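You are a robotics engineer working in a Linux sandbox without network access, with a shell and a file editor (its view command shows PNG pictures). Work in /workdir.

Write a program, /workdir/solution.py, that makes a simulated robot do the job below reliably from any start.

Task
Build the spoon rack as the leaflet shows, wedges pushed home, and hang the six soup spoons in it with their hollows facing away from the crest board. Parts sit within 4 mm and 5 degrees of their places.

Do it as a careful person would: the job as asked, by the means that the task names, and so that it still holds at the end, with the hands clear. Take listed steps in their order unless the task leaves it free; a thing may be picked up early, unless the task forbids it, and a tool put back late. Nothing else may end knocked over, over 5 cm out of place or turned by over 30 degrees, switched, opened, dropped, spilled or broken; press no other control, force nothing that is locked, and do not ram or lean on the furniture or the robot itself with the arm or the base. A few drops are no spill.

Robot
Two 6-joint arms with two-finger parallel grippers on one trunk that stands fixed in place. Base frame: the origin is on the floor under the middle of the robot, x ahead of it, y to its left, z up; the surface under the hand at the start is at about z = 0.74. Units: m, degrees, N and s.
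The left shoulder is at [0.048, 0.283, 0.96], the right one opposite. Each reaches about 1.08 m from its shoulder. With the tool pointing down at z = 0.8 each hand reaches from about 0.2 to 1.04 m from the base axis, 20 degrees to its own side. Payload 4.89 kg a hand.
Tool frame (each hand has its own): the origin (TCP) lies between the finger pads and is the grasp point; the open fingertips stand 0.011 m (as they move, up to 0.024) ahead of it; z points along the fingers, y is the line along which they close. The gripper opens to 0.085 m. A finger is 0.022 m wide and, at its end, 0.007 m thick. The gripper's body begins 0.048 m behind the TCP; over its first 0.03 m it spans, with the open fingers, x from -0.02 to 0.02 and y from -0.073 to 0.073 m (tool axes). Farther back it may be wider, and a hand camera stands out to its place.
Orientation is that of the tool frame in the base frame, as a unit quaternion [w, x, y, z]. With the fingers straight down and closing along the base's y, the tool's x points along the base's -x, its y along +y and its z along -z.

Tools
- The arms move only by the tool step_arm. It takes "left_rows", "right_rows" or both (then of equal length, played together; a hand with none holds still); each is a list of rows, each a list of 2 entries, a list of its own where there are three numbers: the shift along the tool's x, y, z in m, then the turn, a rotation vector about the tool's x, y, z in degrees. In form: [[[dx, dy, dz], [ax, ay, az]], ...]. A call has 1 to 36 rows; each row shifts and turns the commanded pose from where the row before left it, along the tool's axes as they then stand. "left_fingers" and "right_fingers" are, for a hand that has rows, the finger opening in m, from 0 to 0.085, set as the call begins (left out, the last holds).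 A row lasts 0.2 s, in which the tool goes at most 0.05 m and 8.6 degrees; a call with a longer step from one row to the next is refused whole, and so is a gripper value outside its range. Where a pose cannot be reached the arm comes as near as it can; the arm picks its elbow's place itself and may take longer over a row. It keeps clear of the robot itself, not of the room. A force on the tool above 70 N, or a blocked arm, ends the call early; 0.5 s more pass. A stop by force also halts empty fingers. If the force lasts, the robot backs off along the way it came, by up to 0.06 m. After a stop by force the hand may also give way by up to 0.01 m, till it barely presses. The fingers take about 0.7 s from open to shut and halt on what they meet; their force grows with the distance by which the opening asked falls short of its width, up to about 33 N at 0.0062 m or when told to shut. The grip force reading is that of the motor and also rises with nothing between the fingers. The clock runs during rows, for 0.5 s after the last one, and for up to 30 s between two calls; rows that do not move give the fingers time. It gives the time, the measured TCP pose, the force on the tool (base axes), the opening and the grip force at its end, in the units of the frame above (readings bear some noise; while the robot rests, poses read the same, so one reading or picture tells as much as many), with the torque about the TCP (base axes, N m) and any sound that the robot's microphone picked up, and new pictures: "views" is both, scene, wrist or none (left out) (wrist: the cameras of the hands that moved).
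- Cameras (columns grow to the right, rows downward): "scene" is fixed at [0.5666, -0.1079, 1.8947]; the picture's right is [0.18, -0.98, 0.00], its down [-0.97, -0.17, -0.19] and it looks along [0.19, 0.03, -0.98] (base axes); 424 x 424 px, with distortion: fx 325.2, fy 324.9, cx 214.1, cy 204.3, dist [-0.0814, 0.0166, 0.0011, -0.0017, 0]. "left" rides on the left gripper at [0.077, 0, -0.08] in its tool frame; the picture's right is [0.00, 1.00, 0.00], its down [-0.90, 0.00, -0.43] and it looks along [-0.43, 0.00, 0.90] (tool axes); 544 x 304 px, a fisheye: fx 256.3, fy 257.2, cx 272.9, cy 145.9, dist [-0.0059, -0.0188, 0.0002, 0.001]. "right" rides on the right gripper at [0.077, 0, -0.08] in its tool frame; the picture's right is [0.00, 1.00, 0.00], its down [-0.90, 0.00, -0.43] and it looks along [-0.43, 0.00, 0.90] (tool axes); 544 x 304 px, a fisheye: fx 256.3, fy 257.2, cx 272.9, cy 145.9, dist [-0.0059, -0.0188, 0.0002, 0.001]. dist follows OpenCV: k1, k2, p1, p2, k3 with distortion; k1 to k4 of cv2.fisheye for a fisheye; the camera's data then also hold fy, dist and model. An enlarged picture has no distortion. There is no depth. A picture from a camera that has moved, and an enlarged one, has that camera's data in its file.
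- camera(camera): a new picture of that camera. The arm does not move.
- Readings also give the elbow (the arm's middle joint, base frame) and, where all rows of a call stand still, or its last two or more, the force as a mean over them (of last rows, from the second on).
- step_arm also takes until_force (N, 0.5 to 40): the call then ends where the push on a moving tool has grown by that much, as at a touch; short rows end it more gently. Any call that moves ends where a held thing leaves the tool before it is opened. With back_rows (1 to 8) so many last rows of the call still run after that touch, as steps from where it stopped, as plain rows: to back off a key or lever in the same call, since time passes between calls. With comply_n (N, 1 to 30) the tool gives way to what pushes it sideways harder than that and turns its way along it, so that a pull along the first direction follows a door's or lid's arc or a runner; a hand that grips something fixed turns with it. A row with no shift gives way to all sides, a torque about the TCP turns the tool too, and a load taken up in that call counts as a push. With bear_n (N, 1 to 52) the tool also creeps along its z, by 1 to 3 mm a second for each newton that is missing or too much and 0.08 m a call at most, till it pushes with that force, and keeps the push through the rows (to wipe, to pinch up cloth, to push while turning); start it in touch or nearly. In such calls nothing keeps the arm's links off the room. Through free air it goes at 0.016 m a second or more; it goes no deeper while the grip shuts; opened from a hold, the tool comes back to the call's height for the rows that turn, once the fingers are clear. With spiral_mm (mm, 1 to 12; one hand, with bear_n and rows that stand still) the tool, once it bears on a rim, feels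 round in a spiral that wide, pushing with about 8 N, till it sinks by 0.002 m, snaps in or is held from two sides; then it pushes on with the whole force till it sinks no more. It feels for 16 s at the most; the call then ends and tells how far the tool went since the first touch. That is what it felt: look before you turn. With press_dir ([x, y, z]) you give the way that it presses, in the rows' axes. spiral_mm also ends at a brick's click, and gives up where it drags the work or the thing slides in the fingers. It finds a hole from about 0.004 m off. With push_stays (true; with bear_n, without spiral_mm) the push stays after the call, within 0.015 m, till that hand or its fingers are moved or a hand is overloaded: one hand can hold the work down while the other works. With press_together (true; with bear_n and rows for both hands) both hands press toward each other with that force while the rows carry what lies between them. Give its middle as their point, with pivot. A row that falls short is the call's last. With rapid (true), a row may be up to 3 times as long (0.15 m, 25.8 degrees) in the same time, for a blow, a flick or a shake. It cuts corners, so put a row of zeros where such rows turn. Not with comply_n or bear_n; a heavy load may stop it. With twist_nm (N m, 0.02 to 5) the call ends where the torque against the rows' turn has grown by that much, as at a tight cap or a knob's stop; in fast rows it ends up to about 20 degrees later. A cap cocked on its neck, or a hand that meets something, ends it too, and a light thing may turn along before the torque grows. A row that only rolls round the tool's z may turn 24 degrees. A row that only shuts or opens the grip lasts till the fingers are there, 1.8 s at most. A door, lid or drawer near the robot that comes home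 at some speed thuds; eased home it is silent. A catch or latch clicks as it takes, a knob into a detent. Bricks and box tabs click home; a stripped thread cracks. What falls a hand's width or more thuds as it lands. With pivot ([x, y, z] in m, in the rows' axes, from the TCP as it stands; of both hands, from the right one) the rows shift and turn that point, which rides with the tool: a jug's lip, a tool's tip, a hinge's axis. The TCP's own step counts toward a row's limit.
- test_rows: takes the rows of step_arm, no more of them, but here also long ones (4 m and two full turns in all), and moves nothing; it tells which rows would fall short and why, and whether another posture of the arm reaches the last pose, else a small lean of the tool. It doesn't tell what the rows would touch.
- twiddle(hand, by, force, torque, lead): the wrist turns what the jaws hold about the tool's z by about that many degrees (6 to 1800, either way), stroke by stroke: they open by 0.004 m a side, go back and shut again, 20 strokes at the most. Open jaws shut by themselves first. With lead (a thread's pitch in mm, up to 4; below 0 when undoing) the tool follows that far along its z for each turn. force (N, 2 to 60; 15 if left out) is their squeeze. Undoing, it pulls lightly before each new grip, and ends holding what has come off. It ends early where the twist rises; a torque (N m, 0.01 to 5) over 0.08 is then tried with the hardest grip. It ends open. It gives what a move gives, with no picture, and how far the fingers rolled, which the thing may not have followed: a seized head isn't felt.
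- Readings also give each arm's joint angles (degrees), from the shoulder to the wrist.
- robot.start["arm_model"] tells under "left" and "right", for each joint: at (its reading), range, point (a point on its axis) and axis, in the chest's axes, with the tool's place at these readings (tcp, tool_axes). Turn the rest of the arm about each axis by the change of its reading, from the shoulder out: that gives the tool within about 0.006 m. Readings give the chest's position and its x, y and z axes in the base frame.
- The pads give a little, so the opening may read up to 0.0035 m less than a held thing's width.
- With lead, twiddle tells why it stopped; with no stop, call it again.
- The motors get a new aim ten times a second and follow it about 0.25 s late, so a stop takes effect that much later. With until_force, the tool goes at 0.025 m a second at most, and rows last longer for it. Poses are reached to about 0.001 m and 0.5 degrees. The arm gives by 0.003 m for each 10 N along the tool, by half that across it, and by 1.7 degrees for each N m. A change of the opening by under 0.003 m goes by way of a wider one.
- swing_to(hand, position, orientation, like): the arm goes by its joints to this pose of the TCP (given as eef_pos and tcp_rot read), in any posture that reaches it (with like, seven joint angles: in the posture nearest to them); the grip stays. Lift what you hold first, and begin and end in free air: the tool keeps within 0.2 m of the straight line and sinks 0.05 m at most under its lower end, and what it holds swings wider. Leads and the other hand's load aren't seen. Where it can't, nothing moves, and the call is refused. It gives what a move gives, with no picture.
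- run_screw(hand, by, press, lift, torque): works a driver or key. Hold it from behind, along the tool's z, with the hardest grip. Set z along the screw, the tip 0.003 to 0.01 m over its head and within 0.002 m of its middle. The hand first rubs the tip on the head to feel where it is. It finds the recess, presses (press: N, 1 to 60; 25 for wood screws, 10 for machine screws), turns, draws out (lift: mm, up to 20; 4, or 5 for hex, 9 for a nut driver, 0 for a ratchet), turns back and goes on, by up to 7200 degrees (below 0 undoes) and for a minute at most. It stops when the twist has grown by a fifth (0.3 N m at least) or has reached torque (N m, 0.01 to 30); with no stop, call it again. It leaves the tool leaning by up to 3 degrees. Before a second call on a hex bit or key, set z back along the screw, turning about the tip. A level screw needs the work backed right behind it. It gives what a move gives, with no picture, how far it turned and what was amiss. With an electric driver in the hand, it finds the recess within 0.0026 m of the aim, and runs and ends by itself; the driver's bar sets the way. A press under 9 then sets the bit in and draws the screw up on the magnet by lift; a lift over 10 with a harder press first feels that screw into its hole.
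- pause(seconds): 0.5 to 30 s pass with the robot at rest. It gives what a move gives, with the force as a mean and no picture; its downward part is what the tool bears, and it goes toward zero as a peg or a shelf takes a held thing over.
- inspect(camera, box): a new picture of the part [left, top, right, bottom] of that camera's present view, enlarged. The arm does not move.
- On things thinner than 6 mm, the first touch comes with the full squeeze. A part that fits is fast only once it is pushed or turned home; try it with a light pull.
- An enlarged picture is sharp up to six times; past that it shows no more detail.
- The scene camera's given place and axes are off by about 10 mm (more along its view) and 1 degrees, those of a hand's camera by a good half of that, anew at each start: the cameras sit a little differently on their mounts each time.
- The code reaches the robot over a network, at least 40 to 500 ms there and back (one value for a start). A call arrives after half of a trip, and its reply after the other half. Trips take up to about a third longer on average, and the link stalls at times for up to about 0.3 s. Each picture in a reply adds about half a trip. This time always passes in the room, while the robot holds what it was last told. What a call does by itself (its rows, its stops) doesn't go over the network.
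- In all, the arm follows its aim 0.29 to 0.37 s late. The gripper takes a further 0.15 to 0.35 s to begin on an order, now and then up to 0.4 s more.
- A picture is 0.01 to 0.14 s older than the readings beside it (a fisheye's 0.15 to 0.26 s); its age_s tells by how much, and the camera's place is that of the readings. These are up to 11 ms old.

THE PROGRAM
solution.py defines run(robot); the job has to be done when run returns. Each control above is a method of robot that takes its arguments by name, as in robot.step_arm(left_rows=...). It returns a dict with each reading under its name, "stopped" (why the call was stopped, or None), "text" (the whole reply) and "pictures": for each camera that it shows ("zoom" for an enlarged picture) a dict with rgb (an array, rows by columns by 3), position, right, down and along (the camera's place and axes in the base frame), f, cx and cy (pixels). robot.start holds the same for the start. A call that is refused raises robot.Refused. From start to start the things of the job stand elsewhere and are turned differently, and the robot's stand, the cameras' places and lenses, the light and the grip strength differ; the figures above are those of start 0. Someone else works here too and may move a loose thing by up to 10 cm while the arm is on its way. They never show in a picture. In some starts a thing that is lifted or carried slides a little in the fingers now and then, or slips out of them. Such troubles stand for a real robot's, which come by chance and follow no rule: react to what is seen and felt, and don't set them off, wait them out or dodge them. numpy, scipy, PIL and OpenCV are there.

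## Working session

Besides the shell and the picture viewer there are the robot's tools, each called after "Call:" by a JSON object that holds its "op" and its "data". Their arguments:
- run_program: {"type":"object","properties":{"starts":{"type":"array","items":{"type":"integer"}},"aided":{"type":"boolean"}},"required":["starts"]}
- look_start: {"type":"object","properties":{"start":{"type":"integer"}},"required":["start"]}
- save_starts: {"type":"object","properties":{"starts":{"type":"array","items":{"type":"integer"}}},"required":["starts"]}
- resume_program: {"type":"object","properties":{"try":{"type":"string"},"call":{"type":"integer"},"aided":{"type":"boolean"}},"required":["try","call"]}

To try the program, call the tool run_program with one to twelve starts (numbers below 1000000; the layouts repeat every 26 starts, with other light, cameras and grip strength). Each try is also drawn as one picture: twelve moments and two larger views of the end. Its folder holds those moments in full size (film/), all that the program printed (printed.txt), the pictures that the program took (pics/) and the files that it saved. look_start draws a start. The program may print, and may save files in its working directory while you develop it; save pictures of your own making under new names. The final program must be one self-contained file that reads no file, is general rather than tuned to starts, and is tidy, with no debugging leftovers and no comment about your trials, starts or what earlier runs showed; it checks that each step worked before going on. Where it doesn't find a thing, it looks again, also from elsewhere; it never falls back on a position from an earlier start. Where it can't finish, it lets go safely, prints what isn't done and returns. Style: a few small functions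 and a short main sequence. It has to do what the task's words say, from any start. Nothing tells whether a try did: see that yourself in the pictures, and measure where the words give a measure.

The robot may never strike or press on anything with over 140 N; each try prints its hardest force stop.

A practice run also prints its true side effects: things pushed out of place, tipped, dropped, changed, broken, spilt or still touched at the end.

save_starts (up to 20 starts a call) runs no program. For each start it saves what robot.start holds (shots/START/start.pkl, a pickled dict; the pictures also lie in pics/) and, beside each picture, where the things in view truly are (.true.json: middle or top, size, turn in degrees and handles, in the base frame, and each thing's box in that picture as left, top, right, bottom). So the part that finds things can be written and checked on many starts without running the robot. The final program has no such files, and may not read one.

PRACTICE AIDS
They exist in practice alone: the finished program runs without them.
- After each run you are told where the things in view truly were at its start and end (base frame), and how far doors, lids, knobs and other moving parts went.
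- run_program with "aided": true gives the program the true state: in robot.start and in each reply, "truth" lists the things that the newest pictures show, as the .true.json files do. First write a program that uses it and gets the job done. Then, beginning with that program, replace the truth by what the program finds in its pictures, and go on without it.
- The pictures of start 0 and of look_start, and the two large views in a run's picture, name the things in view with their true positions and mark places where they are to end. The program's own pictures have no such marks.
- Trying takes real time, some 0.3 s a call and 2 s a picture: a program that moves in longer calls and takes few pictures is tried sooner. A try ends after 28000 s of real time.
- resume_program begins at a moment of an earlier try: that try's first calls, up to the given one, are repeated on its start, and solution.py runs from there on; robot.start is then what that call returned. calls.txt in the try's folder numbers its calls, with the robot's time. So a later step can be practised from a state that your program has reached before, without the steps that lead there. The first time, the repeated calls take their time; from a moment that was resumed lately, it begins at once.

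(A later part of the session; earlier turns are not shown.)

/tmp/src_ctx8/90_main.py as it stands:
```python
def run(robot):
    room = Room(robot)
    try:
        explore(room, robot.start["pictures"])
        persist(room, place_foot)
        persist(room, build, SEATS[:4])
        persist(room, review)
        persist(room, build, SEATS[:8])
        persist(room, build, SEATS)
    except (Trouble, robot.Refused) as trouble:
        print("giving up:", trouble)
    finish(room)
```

```bash
cd /workdir; cat src/60_plans.py src/70_survey.py
```

```text
# ---------------------------------------------------------------- how to hold a part and where to put it

class Grip:
    """A way to hold a part: the fingers come from above and close along the part's axis "across" at a spot.

    With lying, the spot lies under the part and the fingertips stay just above it. Fingers that are twisted about z or
    banked about x turn the part as they shut, so that the tool's pose in the part's frame goes from pose to hold.
    A rough grip only serves to move a part aside.
    """

    def __init__(self, spot, across, width, spare, lean, sign, twist, bank, lying, rough, cost):
        along, (cosine, sine, _), middle = np.cross(across, Z), heading(lean), np.array(spot) * (1, 1, 0)
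        z = along * sine - Z * cosine
        tip = along * 13 * sine * abs(sine) + Z * (1 + 11 * abs(sine)) if lying else 13 * z
        self.hold = frame(spot + tip - z * fingertip(width), sign * across, z)
        self.pose = pose(*middle, rz=twist) @ pose(rx=bank) @ pose(*-middle) @ self.hold
        self.width, self.bank, self.rough = width, bank, rough
        self.opening = min(width / heading(twist)[0] + 24 * abs(np.tan(np.radians(twist))) + spare, 85)
        self.cost = cost + (lean / 57) ** 2 + (twist / 25) ** 2 + (bank / 16) ** 2 + rough


def grips(spots, across, width, spare, leans, twists=(0,), banks=(0,), lying=True, rough=False, far=np.inf):
    """All grips at these spots; a spot costs more the farther it is from the first, 1 at the distance far."""
    return [Grip(spot, across, width, spare, *angles, lying, rough, (norm(np.subtract(spot, spots[0])) / far) ** 2)
            for spot, *angles in itertools.product(spots, leans, (1, -1), twists, banks)]


def rough_grips(*places):
    """Rough grips, deep and shallow, across a part that lies along x: for each x, the width there and the most bank."""
    found = []
    for x, width, most in places:
        found += grips([(x, 0, -6)], Y, width, 12, ROUGH_LEANS, (0, -25, 25, -45, 45, -57, 57), rough=True)
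        found += grips([(x, 0, -6), (x, 0, -3.5)], Y, width, 9, range(-48, 49, 16), (0, -25, 25),
                       range(-most, most + 1, 12), rough=True, far=2) if most else []
    return found


def overturned(shape, candidates):
    """These grips, for a part that lies overturned."""
    for grip in candidates:
        grip.pose, grip.hold = inv(OVERTURNED[shape][0]) @ [grip.pose, grip.hold]
    return candidates


class Grips:
    """Those of some grips that clear the part itself, with their numbers as arrays.

    bulks holds the balls that fill each gripper, open and as its fingertips come together.
    """

    def __init__(self, shape, candidates):
        self.each = []
        for grip in candidates:
            balls = placed(grip.pose, gripper_balls(grip.opening))
            if (Thing(shape, pose()).distance(balls[:, :3]) - balls[:, 3]).min() > (0.5 if shape is FOOT else 2):
                self.each.append(grip)
        self.poses, self.holds, self.costs, self.banks, self.rough = (
            np.array([getattr(grip, name) for grip in self.each]) for name in ("pose", "hold", "cost", "bank", "rough"))
        shut = np.array([gripper_balls(grip.width + 2) for grip in self.each])
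        self.bulks = np.hstack([[gripper_balls(grip.opening) for grip in self.each], shut[:, shut[0, :, 3] < 4]])


LEANS, ROUGH_LEANS = range(-70, 71, 10), (-60, -52, -45, -40, -33, -24, -12, 0, 12, 24, 33, 40, 45, 52, 60)
GRIPS = {shape: Grips(shape, candidates) for shape, candidates in (
    (FOOT, grips([(x, 0, -7) for x in (-115.15, 115.15)], X, 19.7, 4.8, (-16, -8, 0, 8, 16))),
    (SIDE, grips([(0, 14.5, 132), (0, -2, 124), (0, -34, 76)], X, 10, 24, LEANS, lying=False, far=90)),
    (SHELF, grips([(x, 0, -6) for x in (0, -22, 22, -45, 45, -70, 70)], Y, 44, 14, LEANS, far=60)
     + grips([(x, 0, z) for z in (-6, -2) for x in (0, -45, 45)], Y, 44, 14, range(-48, 49, 16), (0,), range(-36, 37, 12),
             rough=True, far=60)),
    (CREST, grips([(x, 0, z - abs(x) / 8) for z in (54, 70) for x in (0, -20, 20, -40, 40, -60, 60, -80, 80)], Y, 8, 24,
                  LEANS, lying=False, far=60)),
    (WEDGE, grips([(-20, 0, -5)], Y, 13, 16, range(0, 51, 10)) + rough_grips((-12, 13, 0), (12, 10, 0))
     + grips([(0, 0, -6)], X, 48, 14, ROUGH_LEANS, range(-24, 25, 8), rough=True)
     + overturned(WEDGE, grips([(0, 0, -6)], X, 48, 14, ROUGH_LEANS, (0, -16, 16), rough=True)
                  + rough_grips((-12, 12, 0)))),
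    (LONG_SPOON, grips([(46, 0, -6)], Y, 25, 16, range(-10, 41, 10))
     + rough_grips((44, 25, 12), (72, 18, 24), (100, 15, 24), (130, 16, 24))
     + overturned(LONG_SPOON, rough_grips((44, 25, 0), (130, 16, 0)))),
    (SHORT_SPOON, grips([(33, 0, -6)], Y, 25, 14, range(-10, 41, 10))
     + rough_grips((34, 24, 12), (60, 17, 24), (88, 15, 24))
     + overturned(SHORT_SPOON, rough_grips((34, 24, 0), (88, 15, 0)))))}
# Shifts along the fingers' pads and across them, to either side, at which a part feels for its opening.
PECKS = {SIDE: [(0, 0.8), (2.5, 0), (0, 1.6), (5, 0), (0, 2.4)], WEDGE: [(0, 1.4), (0, 2.8)],
         SHELF: [(0.8, 0), (1.6, 0), (0, 1.8), (2.4, 0)], CREST: [(3, 0), (0, 1.4), (6, 0), (0, 2.8), (9, 0)],
         **dict.fromkeys(SMALL[1:], [(2, 0), (0, 1.4), (0, 2.8), (4, 0), (6, 0)])}


class Seat:
    """A place in the rack: the part's pose there, and the direction it comes from.

    The part enters its opening the distance mouth before that pose, and is pushed on with this force till it is short
    of it. There the fingers open by spare.
    """

    def __init__(self, name, shape, where, out, mouth, short=0, force=10, spare=10):
        self.name, self.shape, self.pose, self.out, self.depth = name, shape, where, out, mouth - short
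        self.release, self.force, self.spare, self.beyond = shifted(where, out * short), force, spare, 0 if short else 5
        self.stage = out * (self.depth + 28) + Z * 12 * (shape is WEDGE)
        self.pecks = [(0, 0)] + [np.multiply(sign, shifts) for shifts in PECKS[shape] for sign in (1, -1)]


def hanging(x, y, z):
    return frame((x, y - 1, z), X, -Y)


SEATS = ([Seat("a side", SIDE, pose(x), Z, 20) for x in (SPAN, -SPAN)]
         + [Seat("the lower shelf", SHELF, pose(0, LOW_Y, 94), Z, 35),
            Seat("the upper shelf", SHELF, pose(0, HIGH_Y, 144), Z, 35)]
         + [Seat("a wedge", WEDGE, pose(end * 98.5, y, z, rz=90 + 90 * end), end * X, 30.5, 7.5, 3)
            for y, z in ((LOW_Y, 106), (HIGH_Y, 156)) for end in (1, -1)]
         + [Seat("the crest board", CREST, pose(0, CREST_Y, 150), Z, 40)]
         + [Seat(name, shape, hanging(x, y, z), Z, mouth, short, 3, spare)
            for name, shape, y, z, mouth in (("a long spoon", LONG_SPOON, HIGH_Y, 205, 92),
                                             ("a short spoon", SHORT_SPOON, LOW_Y, 138.5, 64))
            for x, short, spare in ((55, 20, 21), (-55, 20, 21), (0, 11, 15))])


def strains(room, things, shape, tools, lift, wanted=True):
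    """How hard it is to come to these tool poses (by place and grip) and to lift a part off there.

    The costs are given by place, hand and grip, and are infinite for what is impossible or not wanted.
    """
    costs = np.full((len(tools), 2, tools.shape[1]), np.inf)
    for index, hand in enumerate(room.hands):
        place, grip = np.nonzero(np.broadcast_to(wanted, costs.shape)[:, index] & hand.lens.calibrated)
        tool = tools[place, grip]
        joints = hand.joints(np.stack([tool, shifted(tool, 4 * Z), tool @ pose(z=-BACK), shifted(tool, lift)], 1))
        slack = hand.slack(joints).min(-1)
        place, grip, joints, slack = (array[slack > 0] for array in (place, grip, joints, slack))
        gaps = hand.clearance(joints, GRIPS[shape].bulks[grip, None], things)
        cost = (np.maximum(20 - slack, 0) / 10) ** 2 + np.maximum((0, 5, 15, 15) - gaps, 0) @ (0, 0.5, 0.1, 0.1)
        costs[place, index, grip] = np.where((gaps > (0.2, 0.2, 6, 6)).all(1), cost, np.inf)
    return costs


def taking(room, things, thing):
    """The cost of taking a thing up from among these things, by hand and grip; a bank may only offset its roll."""
    known, others = GRIPS[thing.shape], [other for other in things if other is not thing]
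    held = np.array([[hand.load is thing and grip is hand.grasp for grip in known.each] for hand in room.hands])
    if held.any():
        return np.where(held, 0, np.inf)
    tools, rolled = thing.pose @ known.poses, roll(thing.pose)
    tried = sum(8 * np.exp(-remoteness(tools, miss) / 40) for miss in room.misses)
    wanted = abs(known.banks + rolled) + abs(known.banks) < abs(rolled) + 8
    return known.costs + tried + strains(room, others, thing.shape, tools[None], LIFT, wanted)[0]


def seating(room, things, seat, site, wanted=True):
    """The cost of putting a part in its seat with the foot at this site, by the part's turn, hand and grip."""
    known = GRIPS[seat.shape]
    tools = np.array([site @ seat.release @ turn @ known.holds for turn in seat.shape.turns])
    return strains(room, things, seat.shape, tools, site[:3, :3] @ seat.stage, wanted & ~known.rough)


def floor_plan(room, things, clutter=True):
    """The distance on the bench to these things, and to the clutter and the edges of the working area."""
    taken = room.layers[-1][0].values < 0
    taken[:-CORNER[1] // CELL] = taken[:, :-CORNER[0] // CELL] = taken[-1] = taken[:, -1] = True
    taken = np.uint8(taken & clutter)
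    for thing in things:
        outline = (carry(inv(room.bench) @ thing.pose, thing.shape.balls[:, :3])[:, :2] - CORNER) / CELL
        cv2.fillConvexPoly(taken, cv2.convexHull(np.int32(np.rint(outline))), 1)
    return Field(taken > 0, CORNER, CELL)


def floor_gaps(room, plan, shape, places):
    """The least distance in a floor plan for a part at each of these places."""
    local, points = inv(room.bench) @ places, [*shape.balls[::2, :3], shape.centre]
    return functools.reduce(np.minimum, (plan(local[..., :2, :3] @ point + local[..., :2, 3]) for point in points))


def free_spots(room, things, shape):
    """Poses at which a part can lie on the bench, and a cost for each that has little room around it."""
    draws = np.random.default_rng(0).uniform((55, 60, 0), (420, room.length, 360), (6000, 3))
    spots = np.array([room.bench @ pose(x, y, shape.thick / 2, rz=angle) for x, y, angle in draws])
    gaps = floor_gaps(room, floor_plan(room, things), shape, spots)
    return spots[gaps > 18][:700], np.maximum(36 - gaps[gaps > 18][:700], 0) / 8


class Move:
    """A thing, the hand and the grip for it, and where it is to go: into a seat with a turn, or else to a spot."""

    def __init__(self, room, thing, costs, targets, seat=None):
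        target, hand, grip = np.unravel_index(costs.argmin(), costs.shape)
        self.cost, self.thing, self.seat, self.target = costs.min(), thing, seat, targets[target]
        self.hand, self.grip = room.hands[hand], GRIPS[thing.shape].each[grip]


def direct_move(room, thing, seat):
    take = taking(room, room.things, thing) + (np.inf if thing.awry else 0)
    put = seating(room, room.without(thing), seat, room.rack[0].pose, np.isfinite(take))
    way = remoteness(room.rack[0].pose @ seat.pose @ thing.shape.turns, thing.pose, 0) / 200
    return Move(room, thing, take + put + (way - way.min())[:, None, None], thing.shape.turns, seat)


def relay_move(room, seat, things, thing):
    """A move to a free spot among these things from which the part can best go on to the seat.

    An overturned part is turned back on the way, or else is brought to where that can be done.
    """
    known, others = GRIPS[thing.shape], [other for other in things if other is not thing]
    take, (spots, cramped) = taking(room, room.things, thing), free_spots(room, things, thing.shape)

    def reaching(places, tools, costs):
        handy = np.isfinite(costs) & (costs <= np.sort(costs)[..., 11:12])
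        return costs + strains(room, others, thing.shape, places[:, None] @ tools, LIFT, handy)

    def relay(places, costs, onward):
        astray = 20 + norm(places[:, :3, 3] - carry(things[0].pose, -200 * Y), axis=1) / 50
        later = 2 + cramped + remoteness(places, thing.pose) / 500 + np.minimum(onward.min((1, 2)), astray)
        return Move(room, thing, reaching(places, known.holds, costs) + later[:, None, None], places)

    seated = reaching(spots, known.poses, known.costs + seating(room, others, seat, things[0].pose).min(0))
    if abs(roll(thing.origin if thing in room.loads() else thing.pose)) < 65 or thing.shape not in OVERTURNED:
        return relay(spots, take, seated)
    lying, drop = OVERTURNED[thing.shape]
    unfit = np.where(np.maximum(lying @ known.holds, drop @ known.holds)[:, 2, 2] < -0.2, 0, np.inf)
    move = relay(spots @ drop, take + unfit, seated)
    if np.isinf(move.cost):
        move = relay(spots @ lying, take, reaching(spots @ lying, known.poses, known.costs + unfit))
    return move


def best_move(room, seat, *parts):
    """The easiest move that brings one of the parts into the seat or nearer to it; it may be impossible."""
    later = room.things + [Thing(seat.shape, room.rack[0].pose @ seat.pose)]
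    now = {thing: min(taking(room, room.things, thing).min(), 20) for thing in parts}
    urgency = {thing: min(taking(room, later, thing).min(), 20) - now[thing] - norm(thing.centre - later[-1].centre) / 200
               for thing in parts}
    moves = [direct_move(room, thing, seat) for thing in parts]
    if min(move.cost for move in moves) > 4 and seat.shape in LOOSE:
        thing = min(parts, key=now.get)
        moves.append(relay_move(room, seat, room.things, thing))
        moves[-1].cost += 3 * thing.relays
    return min(moves, key=lambda move: move.cost - urgency[move.thing])


def facing(room, where):
    """The foot's pose, end for end if need be, such that the rack will face the front of the bench."""
    return max((where @ turn for turn in FOOT.turns), key=lambda site: site[:3, 1] @ room.bench[:3, 0])


def built(site, count=len(SEATS)):
    """The foot at a site and so many parts in their seats."""
    return [Thing(FOOT, site)] + [Thing(seat.shape, site @ seat.pose) for seat in SEATS[:count]]


def site_cost(room, site, takes, waiting):
    """How hard it is to build the rack at this site and to take up the waiting parts from beside it.

    takes gives the cost of taking up the sides and the crest.
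    """
    around, total = [thing for thing in room.things if thing.shape in (STAND, LEAFLET, CREST)], 0
    for index, seat in sorted(enumerate(SEATS), key=lambda entry: entry[1].shape is not CREST):
        take = takes.get(seat.shape, GRIPS[seat.shape].costs)
        total += (take + seating(room, built(site, index) + around, seat, site, take < take.min() + 5)).min() ** 2
        if np.isinf(total):
            return total
    return total + sum(min(taking(room, built(site, 2 if thing.shape is SHELF else 4) + around, thing).min(), 12) ** 2
                       for thing in waiting)


class Drags:
    """The cheapest ways to drag the foot over the bench, on a grid of shifts and turns round its present pose."""

    def __init__(self, room):
        self.room, foot = room, room.rack[0]
        steps = np.meshgrid(np.arange(-168, 90, 8), np.arange(-200, 201, 10), np.arange(-124, 125, 4), indexing="ij")
        self.places = np.zeros(steps[0].shape + (4, 4)) + [pose(rz=angle) @ foot.pose for angle in steps[2][0, 0]]
        self.places[..., :3, 3] = foot.pose[:3, 3] + np.stack(steps[:2], -1) @ room.bench[:3, :2].T
        start, small = (steps[0] == 0) & (steps[1] == 0) & (steps[2] == 0), small_things(room)
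        gaps = floor_gaps(room, floor_plan(room, room.without(foot, *small)), FOOT, self.places)
        free = gaps >= min(gaps[start][0], 6)
        reached = np.zeros_like(free)
        for hand, grip in itertools.product(room.hands, GRIPS[FOOT].poses):
            reached[free & ~reached] = hand.slack(hand.joints(self.places[free & ~reached] @ grip)) > 4
        free &= reached
        tolls = np.where(free, 1 + np.maximum(16 - gaps, 0) / 4, np.inf)
        tolls[free] += 5 * (floor_gaps(room, floor_plan(room, small, False), FOOT, self.places[free]) < 8)
        self.costs, self.roomy = np.where(start, 0, np.inf), gaps > 9
        for _ in range(70):
            self.costs = np.minimum(self.costs, ndimage.minimum_filter(self.costs, 3) + tolls)

    def sites(self):
        """Cells with the foot pulled as near as it will come, at various turns and places along the bench."""
        cells = np.argwhere(np.isfinite(self.costs) & self.roomy)
        local = inv(self.room.bench) @ self.places[tuple(cells.T)]
        turns = np.degrees(np.arcsin(local[:, 0, 0] * np.sign(local[:, 1, 0])))
        order = np.argsort(local[:, 0, 3] + 0.3 * self.costs[tuple(cells.T)])
        groups = np.rint(np.c_[turns / 4, local[:, 1, 3] / 20])[order]
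        first = np.unique(groups, axis=0, return_index=True)[1]
        return [tuple(cell) for cell in cells[order[np.sort(first[abs(groups[first, 0]) < 12])]][:150]]

    def way(self, cell):
        """The foot's poses from the present one to that of a cell."""
        cells, costs = [np.array(cell)], np.pad(self.costs, 1, constant_values=np.inf)
        steps = np.array(sorted(itertools.product((-1, 0, 1), repeat=3), key=norm))
        while self.costs[tuple(cells[-1])] > 0:
            cells.append(cells[-1] + steps[np.argmin(costs[tuple((cells[-1] + 1 + steps).T)])])
        return self.places[tuple(np.array(cells[::-1]).T)]


def small_things(room):
    return [thing for thing in room.things if thing.shape in SMALL and not thing.seat]


def way_to_site(room):
    """The foot's poses on the way to a site where all seats can be reached; just one if it lies well."""
    takes = {shape: np.max([taking(room, room.things, thing) for thing in room.things if thing.shape is shape], 0)
             for shape in (SIDE, CREST)}
    waiting = [thing for thing in room.things
               if thing.shape is SHELF or thing.shape is WEDGE and np.isinf(taking(room, room.things, thing).min())]
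    present = site_cost(room, facing(room, room.rack[0].pose), takes, waiting)
    if present > 12:
        drags = Drags(room)
        costs = {cell: site_cost(room, facing(room, drags.places[cell]), takes, waiting) + drags.costs[cell] / 10
                 for cell in drags.sites()}
        cell = min(costs, key=costs.get, default=None)
        if cell and costs[cell] + 4 < present:
            return drags.way(cell)
    return room.rack[0].pose[None]
# ---------------------------------------------------------------- finding things

CELL, CORNER = 2, np.array([-40, -40])
LEVEL = (7, 7, 0.01, 0.01, 0.01, 2.5)
# For each shape: its outline's height over the bench, how far a first guess may be off, and the merit that it needs.
GUESSES = {FOOT: (22, UNCALIBRATED, 1.3), STAND: (27, UNCALIBRATED, 1.05), LEAFLET_HEM: (1, LEVEL, 0.75),
           SHELF: (22, (4, 4, 6, 2, 3, 2), 0.9), WEDGE: (12, (4, 4, 1, 1, 1, 5), 1.25),
           LONG_SPOON: (22, (4, 4, 6, 10, 5, 3), 1.1), SHORT_SPOON: (22, (4, 4, 6, 10, 6, 4), 1.1),
           **dict.fromkeys(RESTS, (6, (1.5, 1.5, 0.01, 0.01, 0.01, 1.5), 0.8))}
LOOSE = {SHELF: 2, LONG_SPOON: 3, SHORT_SPOON: 3, **dict.fromkeys(RESTS, 1), WEDGE: 4}
UNDERLAYS = (*RESTS, *RESTS.values())


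def find_bench(views, within):
    """The bench's frame, from the green area that the views show within this distance."""
    points = lattice((-200, -1500), (1900, 1700), 5, BENCH)
    green = np.zeros(points.shape[:2], bool)
    for view in views:
        near = norm(points - view.eye, axis=-1) < within
        green |= (sample(view.usable * view.likeness("bench"), view.pixels(points)) > 0.6) & near
    green = ndimage.binary_opening(green, np.ones((4, 4)))
    if green.sum() < 4000:
        raise Trouble("the bench is not in view")
    labels = ndimage.label(ndimage.binary_dilation(green, iterations=20))[0] * green
    spots = points[labels == np.argmax(np.bincount(labels[green]))]
    hull = spots[spatial.ConvexHull(spots[:, :2]).vertices]
    turn = pose(rz=min(np.arange(-90, 90, 0.5), key=lambda angle: np.ptp(hull @ heading(angle))))
    return turn @ pose(*carry(inv(turn), hull).min(0))


def blanket(height, beyond=0):
    """A layer that covers the bench from this far to the left of its right edge."""
    return Field(np.pad(np.ones((160, 70), bool), 1), (-10, beyond - 10), 10), height


def overview(room, offset=0):
    """Views of the bench from high above."""
    spots = zip(itertools.cycle((150 + offset, 400 - offset)), range(150, 1051, 150))
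    return [look_at(room.hands, carry(room.bench, (x, y, 0)), 430) for x, y in spots]


def bench_points(room, level):
    return carry(room.bench, lattice(CORNER, (700, room.length), CELL, level))


def variants(room, thing):
    """Poses that are easily mistaken for the thing's; there are more where it may have fallen."""
    shape, fallen = thing.shape, thing.shape in room.dropped
    ends = [pose(), pose(rz=180)] if shape in (WEDGE, STAND, LEAFLET) else [pose()]
    rolls = [pose(rx=angle) for angle in (0, 22, -22, 44, -44)] if shape.bowl or fallen and shape is SHELF else [pose()]
    rolls += [lying @ pose(rx=angle) for lying in OVERTURNED.get(shape, ())[:fallen]
              for angle in ((0, 20, -20) if shape.bowl else (0,))]
    return [thing.pose] * (len(rolls) > 2) + [levelled(thing.pose) @ end @ rolled for end in ends for rolled in rolls]


def leeway(room, shape):
    """How far a first guess at the pose of a thing of this shape may be off."""
    return np.maximum(GUESSES[shape][1], (0, 0, 5, 6, 6, 0)) if shape in room.dropped else GUESSES[shape][1]


def afloat(room, thing):
    """How far a part seems to lie above the bench, rest or board that bears it; below zero if it seems sunk in."""
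    points = carry(thing.pose, thing.shape.points)
    gaps = [other.distance(points).min() for other in room.without(thing) if other.shape not in SMALL]
    return min(gaps + [points[:, 2].min() - BENCH])


def best_fit(room, things, views, starts, spread, borne=False, pivot=None):
    """Fits things that lie together from each of several poses for the first of them; keeps the best fit.

    A fit's merit is its support; with borne, it is less if the fit leaves the thing afloat or sunk.
    """
    parts, fits = [inv(things[0].pose) @ thing.pose for thing in things], []
    for start in starts:
        for thing, part in zip(things, parts):
            thing.pose = start @ part
        fits.append(Fit(things, views, spread, room.things, pivot))
        fits[-1].merit = fits[-1].support - (0.04 * max(abs(afloat(room, things[0])) - 1.5, 0) if borne else 0)
    best = max(fits, key=lambda fit: fit.merit)
    best.place(best.state)
    return best


def nearest(views, thing, count):
    return sorted(views, key=lambda view: norm(view.eye - thing.centre))[:count]


def runs_on(image, x, y, angle):
    """From 0 to 1, how far a strip of walnut seems to run on past an end of a wedge that lies so in a plan view."""
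    ends = ((x, y) + np.outer([-36, -31, 31, 36], heading(angle)[:2])) / CELL
    return abs(sample(image, ends.reshape(2, 2, 2))).mean(1).max()


def guesses(room, shape, views, raised=0):
    """Poses at which the views may show a thing of this shape that is not yet known, each with a score up to 1."""
    level = GUESSES[shape][0] + raised
    image = plan_view(views, shape.material, bench_points(room, level), room.things)[0]
    if shape is STAND:
        green = plan_view(views, "bench", bench_points(room, 0), room.things)[1]
        image = np.where(green < 0, -1, np.sqrt((1 - green) * np.maximum(image, 0)))
    found = [(score - 0.4 * (runs_on(image, x, y, angle) if shape is WEDGE else 0),
              room.bench @ pose(*CORNER + (x, y), level - shape.thick / 2, rz=angle) @ pose(*-shape.centre))
             for score, x, y, angle in matches(shape, image, CELL)]
    return sorted(found, key=lambda guess: -guess[0])


def overlaps(room, thing):
    """Whether the thing would lie where a known one does."""
    spine = carry(thing.pose, (thing.shape.balls[:, :3] + thing.shape.centre) / 2)
    return any((other.distance(spine) < 2).mean() > 0.15 for other in room.things)


def discover(room, shape, views, count, raised=0):
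    """Adds up to count things of this shape to the room, with what goes with them; returns those added."""
    found, added = [], []
    for score, where in guesses(room, shape, views, raised)[:count + 4] if count > 0 else []:
        things = [Thing(part, where @ offset) for part, offset in GROUPS.get(shape, [(shape, pose())])]
        starts = [where] if shape.bowl and shape not in room.dropped else variants(room, things[0])
        fit = best_fit(room, things, nearest(views, things[0], 3 if shape in LOOSE else 1), starts, leeway(room, shape))
        if not raised or abs(afloat(room, things[0])) < 5:
            found.append((score + fit.support, things))
    for merit, things in sorted(found, key=lambda entry: -entry[0]):
        if merit > GUESSES[shape][2] and count and (shape in RESTS or not overlaps(room, things[0])):
            room.things, added, count = room.things + things, added + things, count - 1
    return added


def insist(room, shape, views):
    """Finds the one thing of this shape, with more views if need be."""
    for offset in (120, 250, None):
        things = discover(room, shape, views, 1)
        if things or offset is None:
            break
        views += overview(room, offset)
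    if not things:
        raise Trouble(f"the {shape.name} was not found")
    return things


def working_length(room, views):
    """How far from the bench's right edge the first large thing to the left of the stand lies."""
    green = plan_view(views, "bench", bench_points(room, 0), room.things)[1]
    solid = ndimage.binary_opening((green[:, 30:280] >= 0) & (green[:, 30:280] < 0.3), np.ones((12, 30)))
    places = CORNER[1] + CELL * np.flatnonzero(solid.any(1))
    return min(places[places > carry(inv(room.bench), room.stock[0].centre)[1] + 130], default=room.length) - 5


def take_stock(room, views):
    """Finds the parts that lie about or have fallen on something, and the rests and other clutter between them."""
    room.things = [thing for thing in room.things if thing.seat or thing.shape not in (*LOOSE, *UNDERLAYS)]
    for raised in (0, 22, 115, 165):
        for shape, count in LOOSE.items():
            if not raised or shape in room.dropped:
                discover(room, shape, views, count - sum(thing.shape is shape for thing in room.things), raised)
    points, low = bench_points(room, 12), [thing for thing in room.things if thing.shape in SMALL + UNDERLAYS]
    walnut = plan_view(views, "walnut", points, room.without(*low))[0]
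    clutter = ndimage.binary_opening(abs(walnut) > 0.5, np.ones((3, 3)))
    for thing in low + room.rack + room.stock:
        clutter &= thing.distance(points) > (12 if thing.shape in UNDERLAYS else 7)
    room.layers = [blanket(130, room.length), (Field(clutter, CORNER, CELL), 11)]


def orient(room, pictures):
    """Finds the bench in the first pictures, and draws the arms clear of its wall."""
    views = [View(pictures["scene"], Lens(pictures["scene"]))] + [hand.view(pictures[hand.name]) for hand in room.hands]
    room.bench, room.layers = find_bench(views, 3000), [blanket(265)]
    for hand in room.hands:
        hand.withdraw()


def survey(room):
    """Finds all that is on the bench, and calibrates the hand cameras on the foot."""
    room.things, room.layers, room.length = [], [blanket(265)], 1400
    views, close = overview(room), []
    room.bench = find_bench(views, 800)
    room.rack, room.stock, leaflet = (insist(room, shape, views) for shape in (FOOT, STAND, LEAFLET_HEM))
    room.length = working_length(room, views)
    room.layers = [blanket(130, room.length), blanket(45)]
    for hand in room.hands:
        if len(vantages(hand, room.rack[0].centre, 250, [], 0)) > 5:
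            for _ in range(5):
                close.append(look_at([hand], room.rack[0].centre, 250, [v for v in close if v.lens is hand.lens], 75))
    if calibrate(views + close, room.rack[0]) > 0.4 or not room.working():
        raise Trouble("the views of the foot do not agree")
    room.bench, room.wall = find_bench(views, 800), 30
    best_fit(room, room.stock, nearest(views + close, room.stock[0], 5), [flat(room.stock[0].pose, STAND.thick)], LEVEL)
    Fit(leaflet, nearest(views, leaflet[0], 3), LEVEL, room.things)
    take_stock(room, views)
```

```bash
cd /workdir; cat src/80_tasks.py src/90_main.py; cat dev/debug.py dev/build.sh dev/sum.py
```

```text
# ---------------------------------------------------------------- handling a part

def fit_loose(room, thing, views, starts, spread):
    """Fits a loose part; one that seems to lie level on the bench or on a rest's rails is laid quite flat there."""
    spoon = thing.shape.bowl > 0
    fit = best_fit(room, [thing], views, starts, spread, spoon)
    lying = laid(thing.shape, thing.pose, 14 * (spoon and thing.centre[2] > BENCH + 16))
    favour = 0.2 - 0.02 * abs(thing.centre[2] - carry(lying, thing.shape.centre)[2]) - 0.008 * apart(lying, thing.pose)[1]
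    if favour > 0.02:
        level = best_fit(room, [thing], views, [lying], np.array(LEVEL) / 4, spoon, shifted(pose(), thing.centre))
        fit = level if level.merit + favour > fit.merit else fit
        fit.place(fit.state)
    if spoon:
        thing.pose = shifted(thing.pose, -Z * np.clip(afloat(room, thing), -1.5, 2))
    thing.awry = abs(roll(thing.pose)) > 12
    return fit


def locate(room, thing, hands):
    """Looks at a thing from two sides and corrects its pose; returns the views."""
    views, known = [], thing.pose
    for _ in range(2):
        views.append(look_at(hands, thing.centre, 130 + thing.shape.radius, views))
    if thing in room.rack:
        fit = best_fit(room, room.rack, views, [flat(known, FOOT.thick)], LEVEL)
    elif thing in room.stock:
        Fit(room.stocked(), views, LEVEL, room.things)
        known, fit = thing.pose, Fit([thing], views, (0.5, 0.5, 0.3, 0.3, 0.3, 0.3), room.things)
    else:
        for base, rails in zip(room.things, room.things[1:]):
            if base.shape in RESTS and base.distance(thing.centre) < 100:
                Fit([base, rails], views, GUESSES[base.shape][1], room.things)
        fit = fit_loose(room, thing, views, variants(room, thing), leeway(room, thing.shape))
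    if fit.support < (0.42 if thing.shape.bowl else 0.5):
        thing.pose = known
        raise Trouble(f"the {thing.shape.name} is not where it was")
    return views


def grasp(room, move, views):
    """Shuts the fingers on a thing, after a last look from close by."""
    hand, thing, grip = move.hand, move.thing, move.grip
    hand.go(thing.pose @ grip.pose @ pose(z=-BACK), grip.opening)
    view = hand.look()
    last = Fit([Thing(thing.shape, thing.pose)], [view], (1, 1, 1, 0.7, 0.7, 0.7), room.without(thing))
    if last.seen > 10 and last.support < 0.3:
        raise Trouble(f"the {thing.shape.name} has been moved")
    if thing in room.rack:
        Fit([thing], views + [view], np.array(LEVEL) / 6, room.things)
    elif thing not in room.stock:
        fit_loose(room, thing, views + [view], [thing.pose], [1.5] * 6)
    goal = thing.pose @ grip.pose
    if not (hand.settle(goal @ pose(z=-14), 0.5 if thing.shape is FOOT else 1, pose(z=20))
            or hand.shift(goal[:3, 2] * 14, 3, until_force=5)):
        hand.settle(goal, 1, pose(z=20))
    short = (inv(hand.tool) @ goal)[2, 3] > 3.5
    if not short:
        hand.grip(0)
    if short or not -5 < hand.width - grip.width < (9 if grip.rough else 4):
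        room.misses.append(goal)
        hand.release(grip.opening)
        raise Trouble(f"the fingers did not get hold of the {thing.shape.name}")
    hand.adopt(thing, grip)
    thing.origin, thing.awry = thing.pose, thing.awry or grip.rough


def take(room, plan, move):
    """Takes a thing up, unless it is held already; plan gives the move anew once the thing has been looked at."""
    thing, views = move.thing, []
    if thing not in room.loads():
        views = locate(room, thing, [move.hand] if np.isfinite(move.cost) else room.working())
        move = plan(thing)
    if np.isinf(move.cost):
        raise Trouble(f"no grip brings the {thing.shape.name} nearer to its place")
    if views:
        grasp(room, move, views)
        move.hand.shift(LIFT, 6)
    return move


def put_down(hand, target):
    """Lowers the load at a pose till it is borne, and lets go."""
    thing, goal = hand.load, target @ inv(hand.hold)
    hand.go(shifted(goal, LIFT))
    hand.shift(Z * (goal[2, 3] - hand.tool[2, 3] - 2), 3, until_force=3)
    hand.release(hand.grasp.width + 22)
    thing.pose, thing.awry, thing.relays = laid(thing.shape, target), False, thing.relays + 1


def check_hold(room, hand, view):
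    """Corrects the load's pose in the hand from a view of it."""
    thing, fits = hand.load, []
    for spread in ((2, 0.4, 2, 1.5, 2.5, 1.5), (5, 0.6, 5, 2, 9, 2)):
        thing.pose = hand.tool @ hand.hold
        fits.append(Fit([thing], [view], spread, room.things, hand.tool))
    fit = fits[1] if fits[1].support > fits[0].support + 0.12 else fits[0]
    fit.place(fit.state)
    if fit.support > 0.5:
        hand.hold = inv(hand.tool) @ thing.pose
    thing.pose = hand.tool @ hand.hold


def check_rack(room, views, spread):
    """Corrects the rack's pose from views of its boards, or of the foot alone till both sides stand."""
    boards = [thing for thing in room.rack if thing.shape not in SMALL] if len(room.rack) > 2 else room.rack[:1]
    fit = Fit(boards, views, np.array(LEVEL) * spread / LEVEL[0], room.things)
    if fit.seen > 30 and fit.support < 0.33:
        fit.place(np.zeros(6))
        raise Trouble("the rack is not where it was")
    for thing in room.rack:
        thing.pose = thing.pose if thing in boards else fit.motion @ thing.pose


def seated_tool(room, move, hold, shift):
    """The tool's pose with the move's part, so held, at this shift from where it is to be let go."""
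    return room.rack[0].pose @ pose(*shift) @ move.seat.release @ move.target @ inv(hold)


def standing_out(room, move):
    """How far each point of the load is yet from where it is to be let go, along its way in."""
    site, seat = room.rack[0].pose, move.seat
    return carry(move.thing.pose - site @ seat.release @ move.target, seat.shape.balls[:, :3]) @ site[:3, :3] @ seat.out


def peck(room, move, along, across):
    """Pushes the load at its seat's opening, shifted so far along and across the pads; tells whether it went in."""
    hand, seat, view = move.hand, move.seat, move.hand.look()
    if seat.shape in LOOSE:
        check_hold(room, hand, view)
    check_rack(room, [view], 1.5)
    goal, out = seated_tool(room, move, hand.hold, 0 * Z), room.rack[0].pose[:3, :3] @ seat.out
    aside = 3 * Z if seat.shape is WEDGE else np.cross(goal[:3, 1], out) * along
    points = carry(hand.hold, seat.shape.balls[:, :3])
    lead = points @ goal[:3, :3].T @ out
    tip = pose(*points[lead < lead.min() + 1].mean(0))
    if not hand.settle(shifted(goal, out * (seat.depth + 7) + aside + goal[:3, 1] * across), tip=tip):
        if seat.shape is WEDGE:
            hand.shift(-6 * Z, 0.5, until_force=1.5)
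        hand.shift(-14 * out, 1.5, until_force=min(seat.force, 5))
        if seat.shape is SHELF:
            check_hold(room, hand, hand.look())
    if standing_out(room, move).max() < seat.depth - 3:
        hand.shift(-out * (standing_out(room, move).mean() + seat.beyond), 2, until_force=seat.force)
        if seat.shape is SHELF or standing_out(room, move).max() < 8:
            return True
    hand.shift(out * max(seat.depth + 12 - standing_out(room, move).min(), 8), 6)
    return False


def regrip(room, move):
    """Stands a side on the foot beside its slot, or the crest board in the forks, and grips it anew.

    That undoes any sliding in the fingers, which is hard to measure on a board that is seen edge on.
    """
    hand, thing, seat, grip = move.hand, move.thing, move.seat, move.grip
    aside, heights = (-0.12 * seat.pose[:3, 3], (20,)) if seat.shape is SIDE else (0 * X, (0, 15, 40))
    hand.shift(LIFT, 6)
    hand.hold = inv(grip.hold) @ pose(z=-45)
    above = seated_tool(room, move, hand.hold, aside + (seat.depth + 10) * Z)
    hand.go(above)
    hand.settle(above, 1)
    hand.shift(-(seat.depth + 63 - heights[0]) * Z, 2.5, until_force=2.5)
    hand.load, along = None, abs(seat.shape.plane[:3, 0])
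    hand.grip(grip.width + 5)
    starts = [room.rack[0].pose @ pose(*aside + height * Z) @ seat.pose @ move.target for height in heights]
    view = hand.look()
    check_rack(room, [view], 4)
    best_fit(room, [thing], [view], starts, np.r_[(0.7 + 7 * along) * (1, 1, 0.01), along + 0.01])
    hand.settle(thing.pose @ grip.pose, 1)
    hand.grip(0)
    if abs(hand.width - grip.width) > 4:
        hand.release(grip.opening)
        raise Trouble(f"the fingers lost the {thing.shape.name}")
    hand.adopt(thing, grip)
    hand.shift(12 * Z, 4)


def feel_in(room, move):
    """Carries the load to its seat and feels for the opening; tells whether it went in."""
    hand, seat = move.hand, move.seat
    stage = seated_tool(room, move, hand.hold, seat.stage)
    if seat.shape in LOOSE:
        hand.go(stage)
    elif not hand.go(stage, until_force=2.5) and peck(room, move, 0, 0):
        return True
    else:
        regrip(room, move)
    return any(peck(room, move, *shifts) for shifts in seat.pecks)


def insert(room, move):
    """Brings the load into its seat and lets go."""
    hand, thing, seat = move.hand, move.thing, move.seat
    if not feel_in(room, move):
        hand.shift(room.rack[0].pose[:3, :3] @ (seat.stage - seat.out * (seat.depth + 12)))
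        thing.awry = seat.shape in LOOSE
        room.dropped.add(seat.shape)
        raise Trouble(f"{seat.name} did not go in")
    hand.load, thing.pose, thing.seat = None, room.rack[0].pose @ seat.pose @ move.target, seat
    room.rack.append(thing)
    if seat.shape is WEDGE:
        hand.grip(move.grip.width + seat.spare)
        push_home(room, move, 27)
    else:
        hand.release(move.grip.width + seat.spare)


def push_home(room, move, distance):
    """Pushes on a part in its seat with the shut fingers, from this distance, till it is tight."""
    hand, out = move.hand, room.rack[0].pose[:3, :3] @ move.seat.out
    if not hand.settle(seated_tool(room, move, inv(move.grip.hold), distance * move.seat.out + 1.5 * Z), 1, pose(z=20)):
        hand.grip(0)
        hand.shift(-distance * out, 1, until_force=4 if move.seat.shape is WEDGE else 20)
    hand.shift(12 * out, 4)
    hand.shift(-BACK * hand.aim[:3, 2], 10)


# ---------------------------------------------------------------- checking the work

def at_home(room, thing, views):
    """Whether a part is all the way in its seat, by these views and as many more as it takes to tell."""
    spread = (4, 3, 3, 3, 6, 3) if thing.shape.bowl else (3, 1, 1, 1, 1, 2) if thing.shape is WEDGE else (2, 2, 2, 1, 1, 1)
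    for more in range(4):
        for _ in range(max(2 - len(views), more > 0)):
            views.append(look_at(room.working(), thing.centre, 230, views[-3:]))
            check_rack(room, views[-2:], 3)
        seated, out = thing.pose, room.rack[0].pose[:3, :3] @ thing.seat.out
        fit = best_fit(room, [thing], views[-2:], [shifted(seated, out * far) for far in (0, 6, 12, 18)], spread)
        home, thing.pose = thing.shape.bowl > 0 or (thing.pose - seated)[:3, 3] @ out < 2.2, seated
        if fit.support > 0.5 and (home and fit.seen > 35 or more > 1):
            return home
    room.rack.remove(thing)
    room.dropped.add(thing.shape)
    thing.pose, thing.seat = thing.origin, None
    raise Trouble(f"the {thing.shape.name} is not in its place")


def verify(room, thing, views):
    """Checks by eye that a part is in its seat, and pushes it home again if it stands out."""
    seat, distance = thing.seat, 34 if thing.shape is WEDGE else 70
    for _ in range(3):
        if at_home(room, thing, views):
            return
        costs = GRIPS[seat.shape].costs + seating(room, room.without(thing), seat, room.rack[0].pose)
        move = Move(room, thing, costs, seat.shape.turns, seat)
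        if np.isfinite(move.cost):
            move.hand.go(seated_tool(room, move, inv(move.grip.hold), distance * seat.out + 25 * Z), 20)
            push_home(room, move, distance)
        views.clear()
    print(f"{seat.name} may not be quite home")


def review(room, offset=0):
    """Looks the whole bench over again and finds the rack, the stand and, with empty hands, the loose parts anew."""
    views = overview(room, offset)
    for group in (room.rack, room.stocked()):
        starts = [group[0].pose]
        if Fit(group, nearest(views, group[0], 4), LEVEL, room.things).support < 0.45:
            room.things = room.without(*group)
            starts += [where @ turn for _, where in guesses(room, group[0].shape, views)[:3] for turn in FOOT.turns]
            room.things += group
            best_fit(room, group, nearest(views, group[0], 4), starts, LEVEL)
    if not room.loads():
        take_stock(room, views)


# ---------------------------------------------------------------- the steps of the job

def move_aside(room, thing, things):
    """Lays a small part down at a spot that is free among these things, if it can be got there."""
    plan = functools.partial(relay_move, room, next(seat for seat in SEATS if seat.shape is thing.shape), things)
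    move = plan(thing)
    if np.isfinite(move.cost):
        move = take(room, plan, move)
        put_down(move.hand, move.target)


def drag(room, way):
    """Drags the foot along as much of the way as one grip on the strip beside a slot allows."""
    foot, known = room.rack[0], GRIPS[FOOT]
    costs = np.maximum.accumulate(strains(room, room.without(foot), FOOT, way[:, None] @ known.poses, LIFT)) + known.costs
    count = np.isfinite(costs).any((1, 2)).sum()
    if count < 2:
        raise Trouble("the foot cannot be dragged")
    move = Move(room, foot, costs[count - 1:count], way[count - 1:])
    hand = move.hand
    grasp(room, move, locate(room, foot, [hand]))
    tools = [hand.aim, *way[1:count] @ inv(hand.hold) @ inv(hand.tool) @ hand.aim]
    hand.follow([tool for a, b in zip(tools, tools[1:]) for tool in between(a, b, 7, 2.5)])
    hand.release(move.grip.opening)
    locate(room, foot, [hand])


def place_foot(room):
    """Gets the foot to where all seats can be reached, with no small part in its way or shut in by the rack."""
    for _ in range(4):
        room.rack[0].pose = facing(room, room.rack[0].pose)
        way = way_to_site(room)
        passing = [Thing(FOOT, where) for where in way]
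        things = built(facing(room, way[-1])) + passing + room.without(room.rack[0])
        swept = floor_plan(room, passing, False)
        for thing in sorted(small_things(room), key=lambda thing: thing not in room.loads()):
            blocking = len(way) > 1 and floor_gaps(room, swept, thing.shape, thing.pose) < 8
            shut_in = taking(room, things, thing).min() > 3 + taking(room, room.things, thing).min()
            if blocking or shut_in or thing in room.loads():
                move_aside(room, thing, things)
        if len(way) == 1:
            break
        drag(room, way)
    room.rack[0].pose = facing(room, room.rack[0].pose)


def empty_seats(room, seats):
    return [seat for seat in seats if all(thing.seat is not seat for thing in room.rack)]


def fill(room, seat):
    """Brings a part into a seat, by way of free spots on the bench if need be."""
    for _ in range(4):
        parts = room.loads() or [thing for thing in room.things if thing.shape is seat.shape and not thing.seat]
        if not parts:
            raise Trouble(f"{seat.name} was not found")
        move = take(room, functools.partial(best_move, room, seat), best_move(room, seat, *parts))
        if move.seat:
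            insert(room, move)
            return verify(room, move.thing, [move.hand.look()])
        put_down(move.hand, move.target)
    raise Trouble(f"{seat.name} could not be brought within reach")


def build(room, seats):
    """Checks all that is in the rack and fills those of these seats that are empty, till none is left."""
    while True:
        views = []
        for thing in [] if room.loads() else room.rack[1:]:
            verify(room, thing, views)
        if not empty_seats(room, seats):
            return
        for seat in empty_seats(room, seats):
            fill(room, seat)


def persist(room, step, *arguments):
    """Does a step; after trouble, looks the bench over and takes the step up again, eight times at most for one part."""
    setbacks = []
    while True:
        try:
            if setbacks and step is not survey:
                review(room, (0, 120, 250)[len(setbacks) % 3])
            return step(room, *arguments)
        except Trouble as trouble:
            setbacks.append(len(room.rack))
            if setbacks.count(len(room.rack)) > 8:
                raise
            print(f"{trouble}; looking again")


def finish(room):
    """Puts back what is still held, draws the hands clear and tells what is not done."""
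    for hand in sorted(room.hands, key=Hand.resting):
        try:
            if hand.load:
                put_down(hand, hand.load.origin)
            hand.go(hand.rest)
        except (Trouble, hand.robot.Refused) as trouble:
            print(trouble)
    missing = [seat.name for seat in empty_seats(room, SEATS)]
    print("not in the rack: " + ", ".join(missing) if missing else "the rack is built and the spoons hang in it")
def run(robot):
    room = Room(robot)
    try:
        orient(room, robot.start["pictures"])
        persist(room, survey)
        persist(room, place_foot)
        persist(room, build, SEATS[:4])
        persist(room, review)
        persist(room, build, SEATS[:8])
        persist(room, build, SEATS)
    except (Trouble, robot.Refused) as trouble:
        print("giving up:", trouble)
    finish(room)
import pickle, time as _time, traceback
np.set_printoptions(precision=1, suppress=True, linewidth=220)
LOG, PK = open("log.txt", "w"), open("log.pkl", "wb")
STATE = dict(room=None, calls=0, views=0)
def say(*a): LOG.write(" ".join(str(x) for x in a) + "\n"); LOG.flush()
def keep(**d): pickle.dump(d, PK); PK.flush()
SH = {"rack foot": FOOT, "rack side": SIDE, "rack shelf": SHELF, "wedge": WEDGE, "crest board": CREST, "short cherry soup spoon": SHORT_SPOON, "long ash soup spoon": LONG_SPOON}
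def sname(shape): return shape.name + ("%d" % shape.high[1] if shape in UNDERLAYS else "")
def gname(g): return 'w%.0f at%s lean%.0f tw%.0f bank%d cam%s' % (g.width, (g.hold[:3, 3] + g.hold[:3, 2] * fingertip(g.width)).round().astype(int), tilt(g.hold @ pose(rx=180)), abs(numbers(g.pose @ inv(g.hold))[5]), g.bank, g.hold[:2, 0].round())
_step = Hand.follow
def _logged(self, poses, opening=None, **options):
    STATE["room"] = self.room; STATE["calls"] += (len(poses) + 35) // 36
    if self.load and len(poses) > 7: say("     carry z", [int(carry(p @ self.hold, self.load.shape.centre)[2] - BENCH) for p in poses[::max(len(poses) // 10, 1)]])
    try: return _step(self, poses, opening, **options)
    finally:
        if options.get("views") is None:
            say("    ", self.name[0], "#%d t%.0f" % (STATE["calls"], self.reply["time_s"]), "n%d" % len(poses), "" if opening is None else "open %.1f" % opening, options or "", "at", self.tool[:3, 3],
                "err", self.tool[:3, 3] - self.aim[:3, 3], "%.1f" % apart(self.tool, self.aim)[1], "F", self.force, "w%.1f" % self.width,
                (self.reply["stopped"] or "")[:70], [l for l in self.reply["text"].split("\n") if "out of reach" in l] or "", self.reply.get("sound") or "")
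Hand.follow = _logged
_view = Hand.view
def _viewed(self, picture):
    view = _view(self, picture)
    view.truth = self.reply.get("truth"); view.index = STATE["views"]; STATE["views"] += 1
    keep(picture=dict(picture, rgb=cv2.imencode(".png", picture["rgb"])[1]), tcp=view.tool[:3, 3], hand=self.name, width=self.width, bench=self.lens.bench, error=self.lens.error, truth=view.truth,
         poses=[(sname(t.shape), t.pose) for t in self.room.things], load=self.load and self.room.things.index(self.load), frame=self.room.bench, length=self.room.length)
    return view
Hand.view = _viewed
def true_of(thing, views):
    found = [t for v in views[-1:] for t in (getattr(v, "truth", None) or []) if SH.get(t["name"]) is thing.shape]
    if not found: return ""
    t = min(found, key=lambda t: norm(np.array(t["centre"]) * 1000 - thing.centre))
    turn = (t["yaw"] - yaw(thing.pose) + 90) % 180 - 90
    return "TRUE-belief %s yaw %.1f tilt %.0f/%.0f" % (np.array(t["centre"]) * 1000 - thing.centre, turn, t["tilt"], tilt(thing.pose))
_fit = Fit.__init__
def _fitted(self, things, views, *a, **k):
    _fit(self, things, views, *a, **k)
    if STATE.get("verbose"):
        t = things[0]
        say("   fit", t.shape.name + "+" * (len(things) > 1), [getattr(v, "index", -1) for v in views], "sup %.2f seen %.0f" % (self.support, self.seen), self.state, true_of(t, views),
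            "roll %.0f afloat %.1f" % (roll(t.pose), afloat(STATE["room"], t)) if t.shape.bowl and tilt(t.pose) < 70 else "")
        keep(index=getattr(views[-1], "index", -1), fitted=[(sname(t.shape), t.pose) for t in things])
Fit.__init__ = _fitted
def _wrap(name, describe=lambda *a: "", verbose=None):
    inner = globals()[name]
    def outer(*a, **k):
        say("==" if name in ("fill", "place_foot", "review", "build") else " -", name, describe(*a), "#%d cpu%.0f" % (STATE["calls"], _time.process_time()))
        before = STATE.get("verbose")
        if verbose is not None: STATE["verbose"] = verbose
        try: return inner(*a, **k)
        except Trouble as e:
            if name in ("build", "place_foot", "review"): say("!! TROUBLE", e)
            raise
        finally:
            STATE["verbose"] = before
            if name == "review": save_room(a[0], "room_review%d.pkl" % STATE["calls"]); say("  found", " ".join("%s%s" % (t.shape.name[:2], t.centre.round().astype(int)) for t in a[0].things if t.shape in LOOSE and not t.seat))
    globals()[name] = outer
_wrap("fill", lambda room, seat: "%d %s" % (SEATS.index(seat), seat.name), True)
_wrap("place_foot", verbose=True); _wrap("build", verbose=True); _wrap("review", verbose=False)
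_wrap("locate", lambda room, thing, hand: "%s %s" % (thing.shape.name, thing.centre))
_wrap("grasp", lambda room, m, v: "%s %s %s cost %.1f %s" % (m.thing.shape.name, m.hand.name, gname(m.grip), m.cost, "to seat" if m.seat else "to %s" % numbers(m.target)[[0, 1, 5]]))
_wrap("verify", lambda room, t, v: t.shape.name); _wrap("peck", lambda room, m, a, b: "%s %s" % (a, b))
for _n in ("insert", "put_down", "drag", "push_home", "finish", "regrip"): _wrap(_n)
def rack_truth(views, shape):
    T = views and views[-1].truth or []
    foot = [t for t in T if t["name"] == "rack foot"]
    if not foot: return
    room = STATE["room"]; site = min((pose(*np.array(foot[0]["centre"]) * 1000 + 11 * Z, rz=foot[0]["yaw"] + a) for a in (0, 180)), key=lambda p: apart(p, room.rack[0].pose)[1])
    say("  TRUE rack:", " ".join("%s%s y%.0f t%.0f" % (t["name"].split()[-1][:2], carry(inv(site), np.array(t["centre"]) * 1000), (t["yaw"] - yaw(site) + 180) % 360 - 180, t["tilt"]) for t in T if SH.get(t["name"]) is shape and t["centre"][2] > 0.8 and abs(carry(inv(site), np.array(t["centre"]) * 1000)[0]) < 150))
_verify = verify
def verify(room, thing, views):
    try: return _verify(room, thing, views)
    finally: rack_truth(views, thing.shape)
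def save_room(room, name):
    pickle.dump(dict(bench=room.bench, length=room.length, clutter=room.layers[1][0].values < 0, things=[(sname(t.shape), t.pose) for t in room.things], seats=[SEATS.index(t.seat) if t.seat else None for t in room.things], ready=[h.lens.calibrated for h in room.hands]), open(name, "wb"))
_survey = survey
def survey(room):
    try: _survey(room)
    except Trouble as e: say("!! TROUBLE", e); raise
    save_room(room, "room.pkl")
    say("explored", [(t.shape.name[:2]) for t in room.things], [(h.lens.calibrated, h.lens.error) for h in room.hands])
_run = run
def run(robot):
    try: _run(robot)
    except Exception as e:
        say("!! ENDED", traceback.format_exc()); print("ENDED", repr(e)[:200])
    finally: say("end cpu%.0f" % _time.process_time())
SKIP = set()
_empty = empty_seats
def empty_seats(room, seats): return [s for s in _empty(room, seats) if s not in SKIP]
def persist(room, step, *arguments):
    setbacks = []
    while True:
        try:
            if setbacks and step is not survey: review(room, (0, 120, 250)[len(setbacks) % 3])
            return step(room, *arguments)
        except Trouble as trouble:
            setbacks.append((len(room.rack), len(SKIP)))
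            if setbacks.count(setbacks[-1]) > 3:
                seat = (empty_seats(room, arguments[0]) + [None])[0] if arguments else None
                if not seat or seat.shape not in SMALL or room.loads() or len(SKIP) > 1: raise
                SKIP.add(seat); say("!! SKIPPED", seat.name)
#!/bin/bash
# usage: dev/build.sh [extra files...]
cd /workdir; python - "$@" <<'P'
import glob,sys
parts=[open(f).read().strip('\n') for f in sorted(glob.glob('src/*.py'))+sys.argv[1:]]
open('solution.py','w').write('\n\n\n'.join(parts)+'\n')
P
python -m py_compile solution.py && wc -l solution.py; rm -rf __pycache__
# compact summary of run logs: python dev/sum.py 017 [starts]
import sys,glob,re
for d in sorted(glob.glob('/workdir/runs/%s_start*'%sys.argv[1]),key=lambda d:int(d.split('start')[-1])):
    s=d.split('start')[-1]
    if sys.argv[2:] and s not in sys.argv[2:]: continue
    try: L=open(d+'/log.txt').read().split('\n')
    except OSError: continue
    out=[]; k=0; last={}; t=0; prev=''
    for l in L:
        m=re.search(r' t(\d+) n',l); t=m.group(1) if m else t
        if l.startswith('== fill'): out.append(' '+l.split()[2]+':')
        elif l.startswith('== review'): out.append('(rev)')
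        elif l.startswith(' - grasp'):
            m=re.search(r'(left|right) w(\d+).*lean(\d+) tw(\d+) bank(-?\d+).*cost (\S+) to (seat)?',l); out.append('%s%s%s%s%s'%(m.group(1)[0].upper(),m.group(3),'t' if m.group(4)!='0' else '','b' if m.group(5)!='0' else '','' if m.group(7) else '>'))
        elif l.startswith(' - insert'): k=0
        elif l.startswith(' - peck'): k+=1; out.append('+' if k>1 else '')
        elif l.startswith(' - push_home') and not prev.startswith(' - peck'): out.append('^')
        elif l.startswith('!!'): out.append('['+re.sub(r'\b(the|TROUBLE|cherry|ash|spoon) ?','',l[3:])[:38]+']')
        elif 'TRUE rack' in l:
            for p in re.findall(r'(\w\w)\[([^\]]*)\] y(\S+) t(\d+)',l):
                x,y,z=map(float,p[1].split()); last[p[0],round(x/50),round(y/25)]=(x,y,z,int(p[3]))
        if l.startswith(' - '): prev=l
        if 'out of reach' in l and l.startswith('    '): out.append('{reach}')
        if 'thud' in l: out.append('{thud}')
    print(s,'t=%s'%t,''.join(out),L[-2][:12] if len(L)>1 else '')
    print('    we',[(abs(v[0]),v[3]) for k,v in last.items() if k[0]=='we'],'sp',[(int(v[2]),v[3]-90) for k,v in last.items() if k[0]=='sp'])
```

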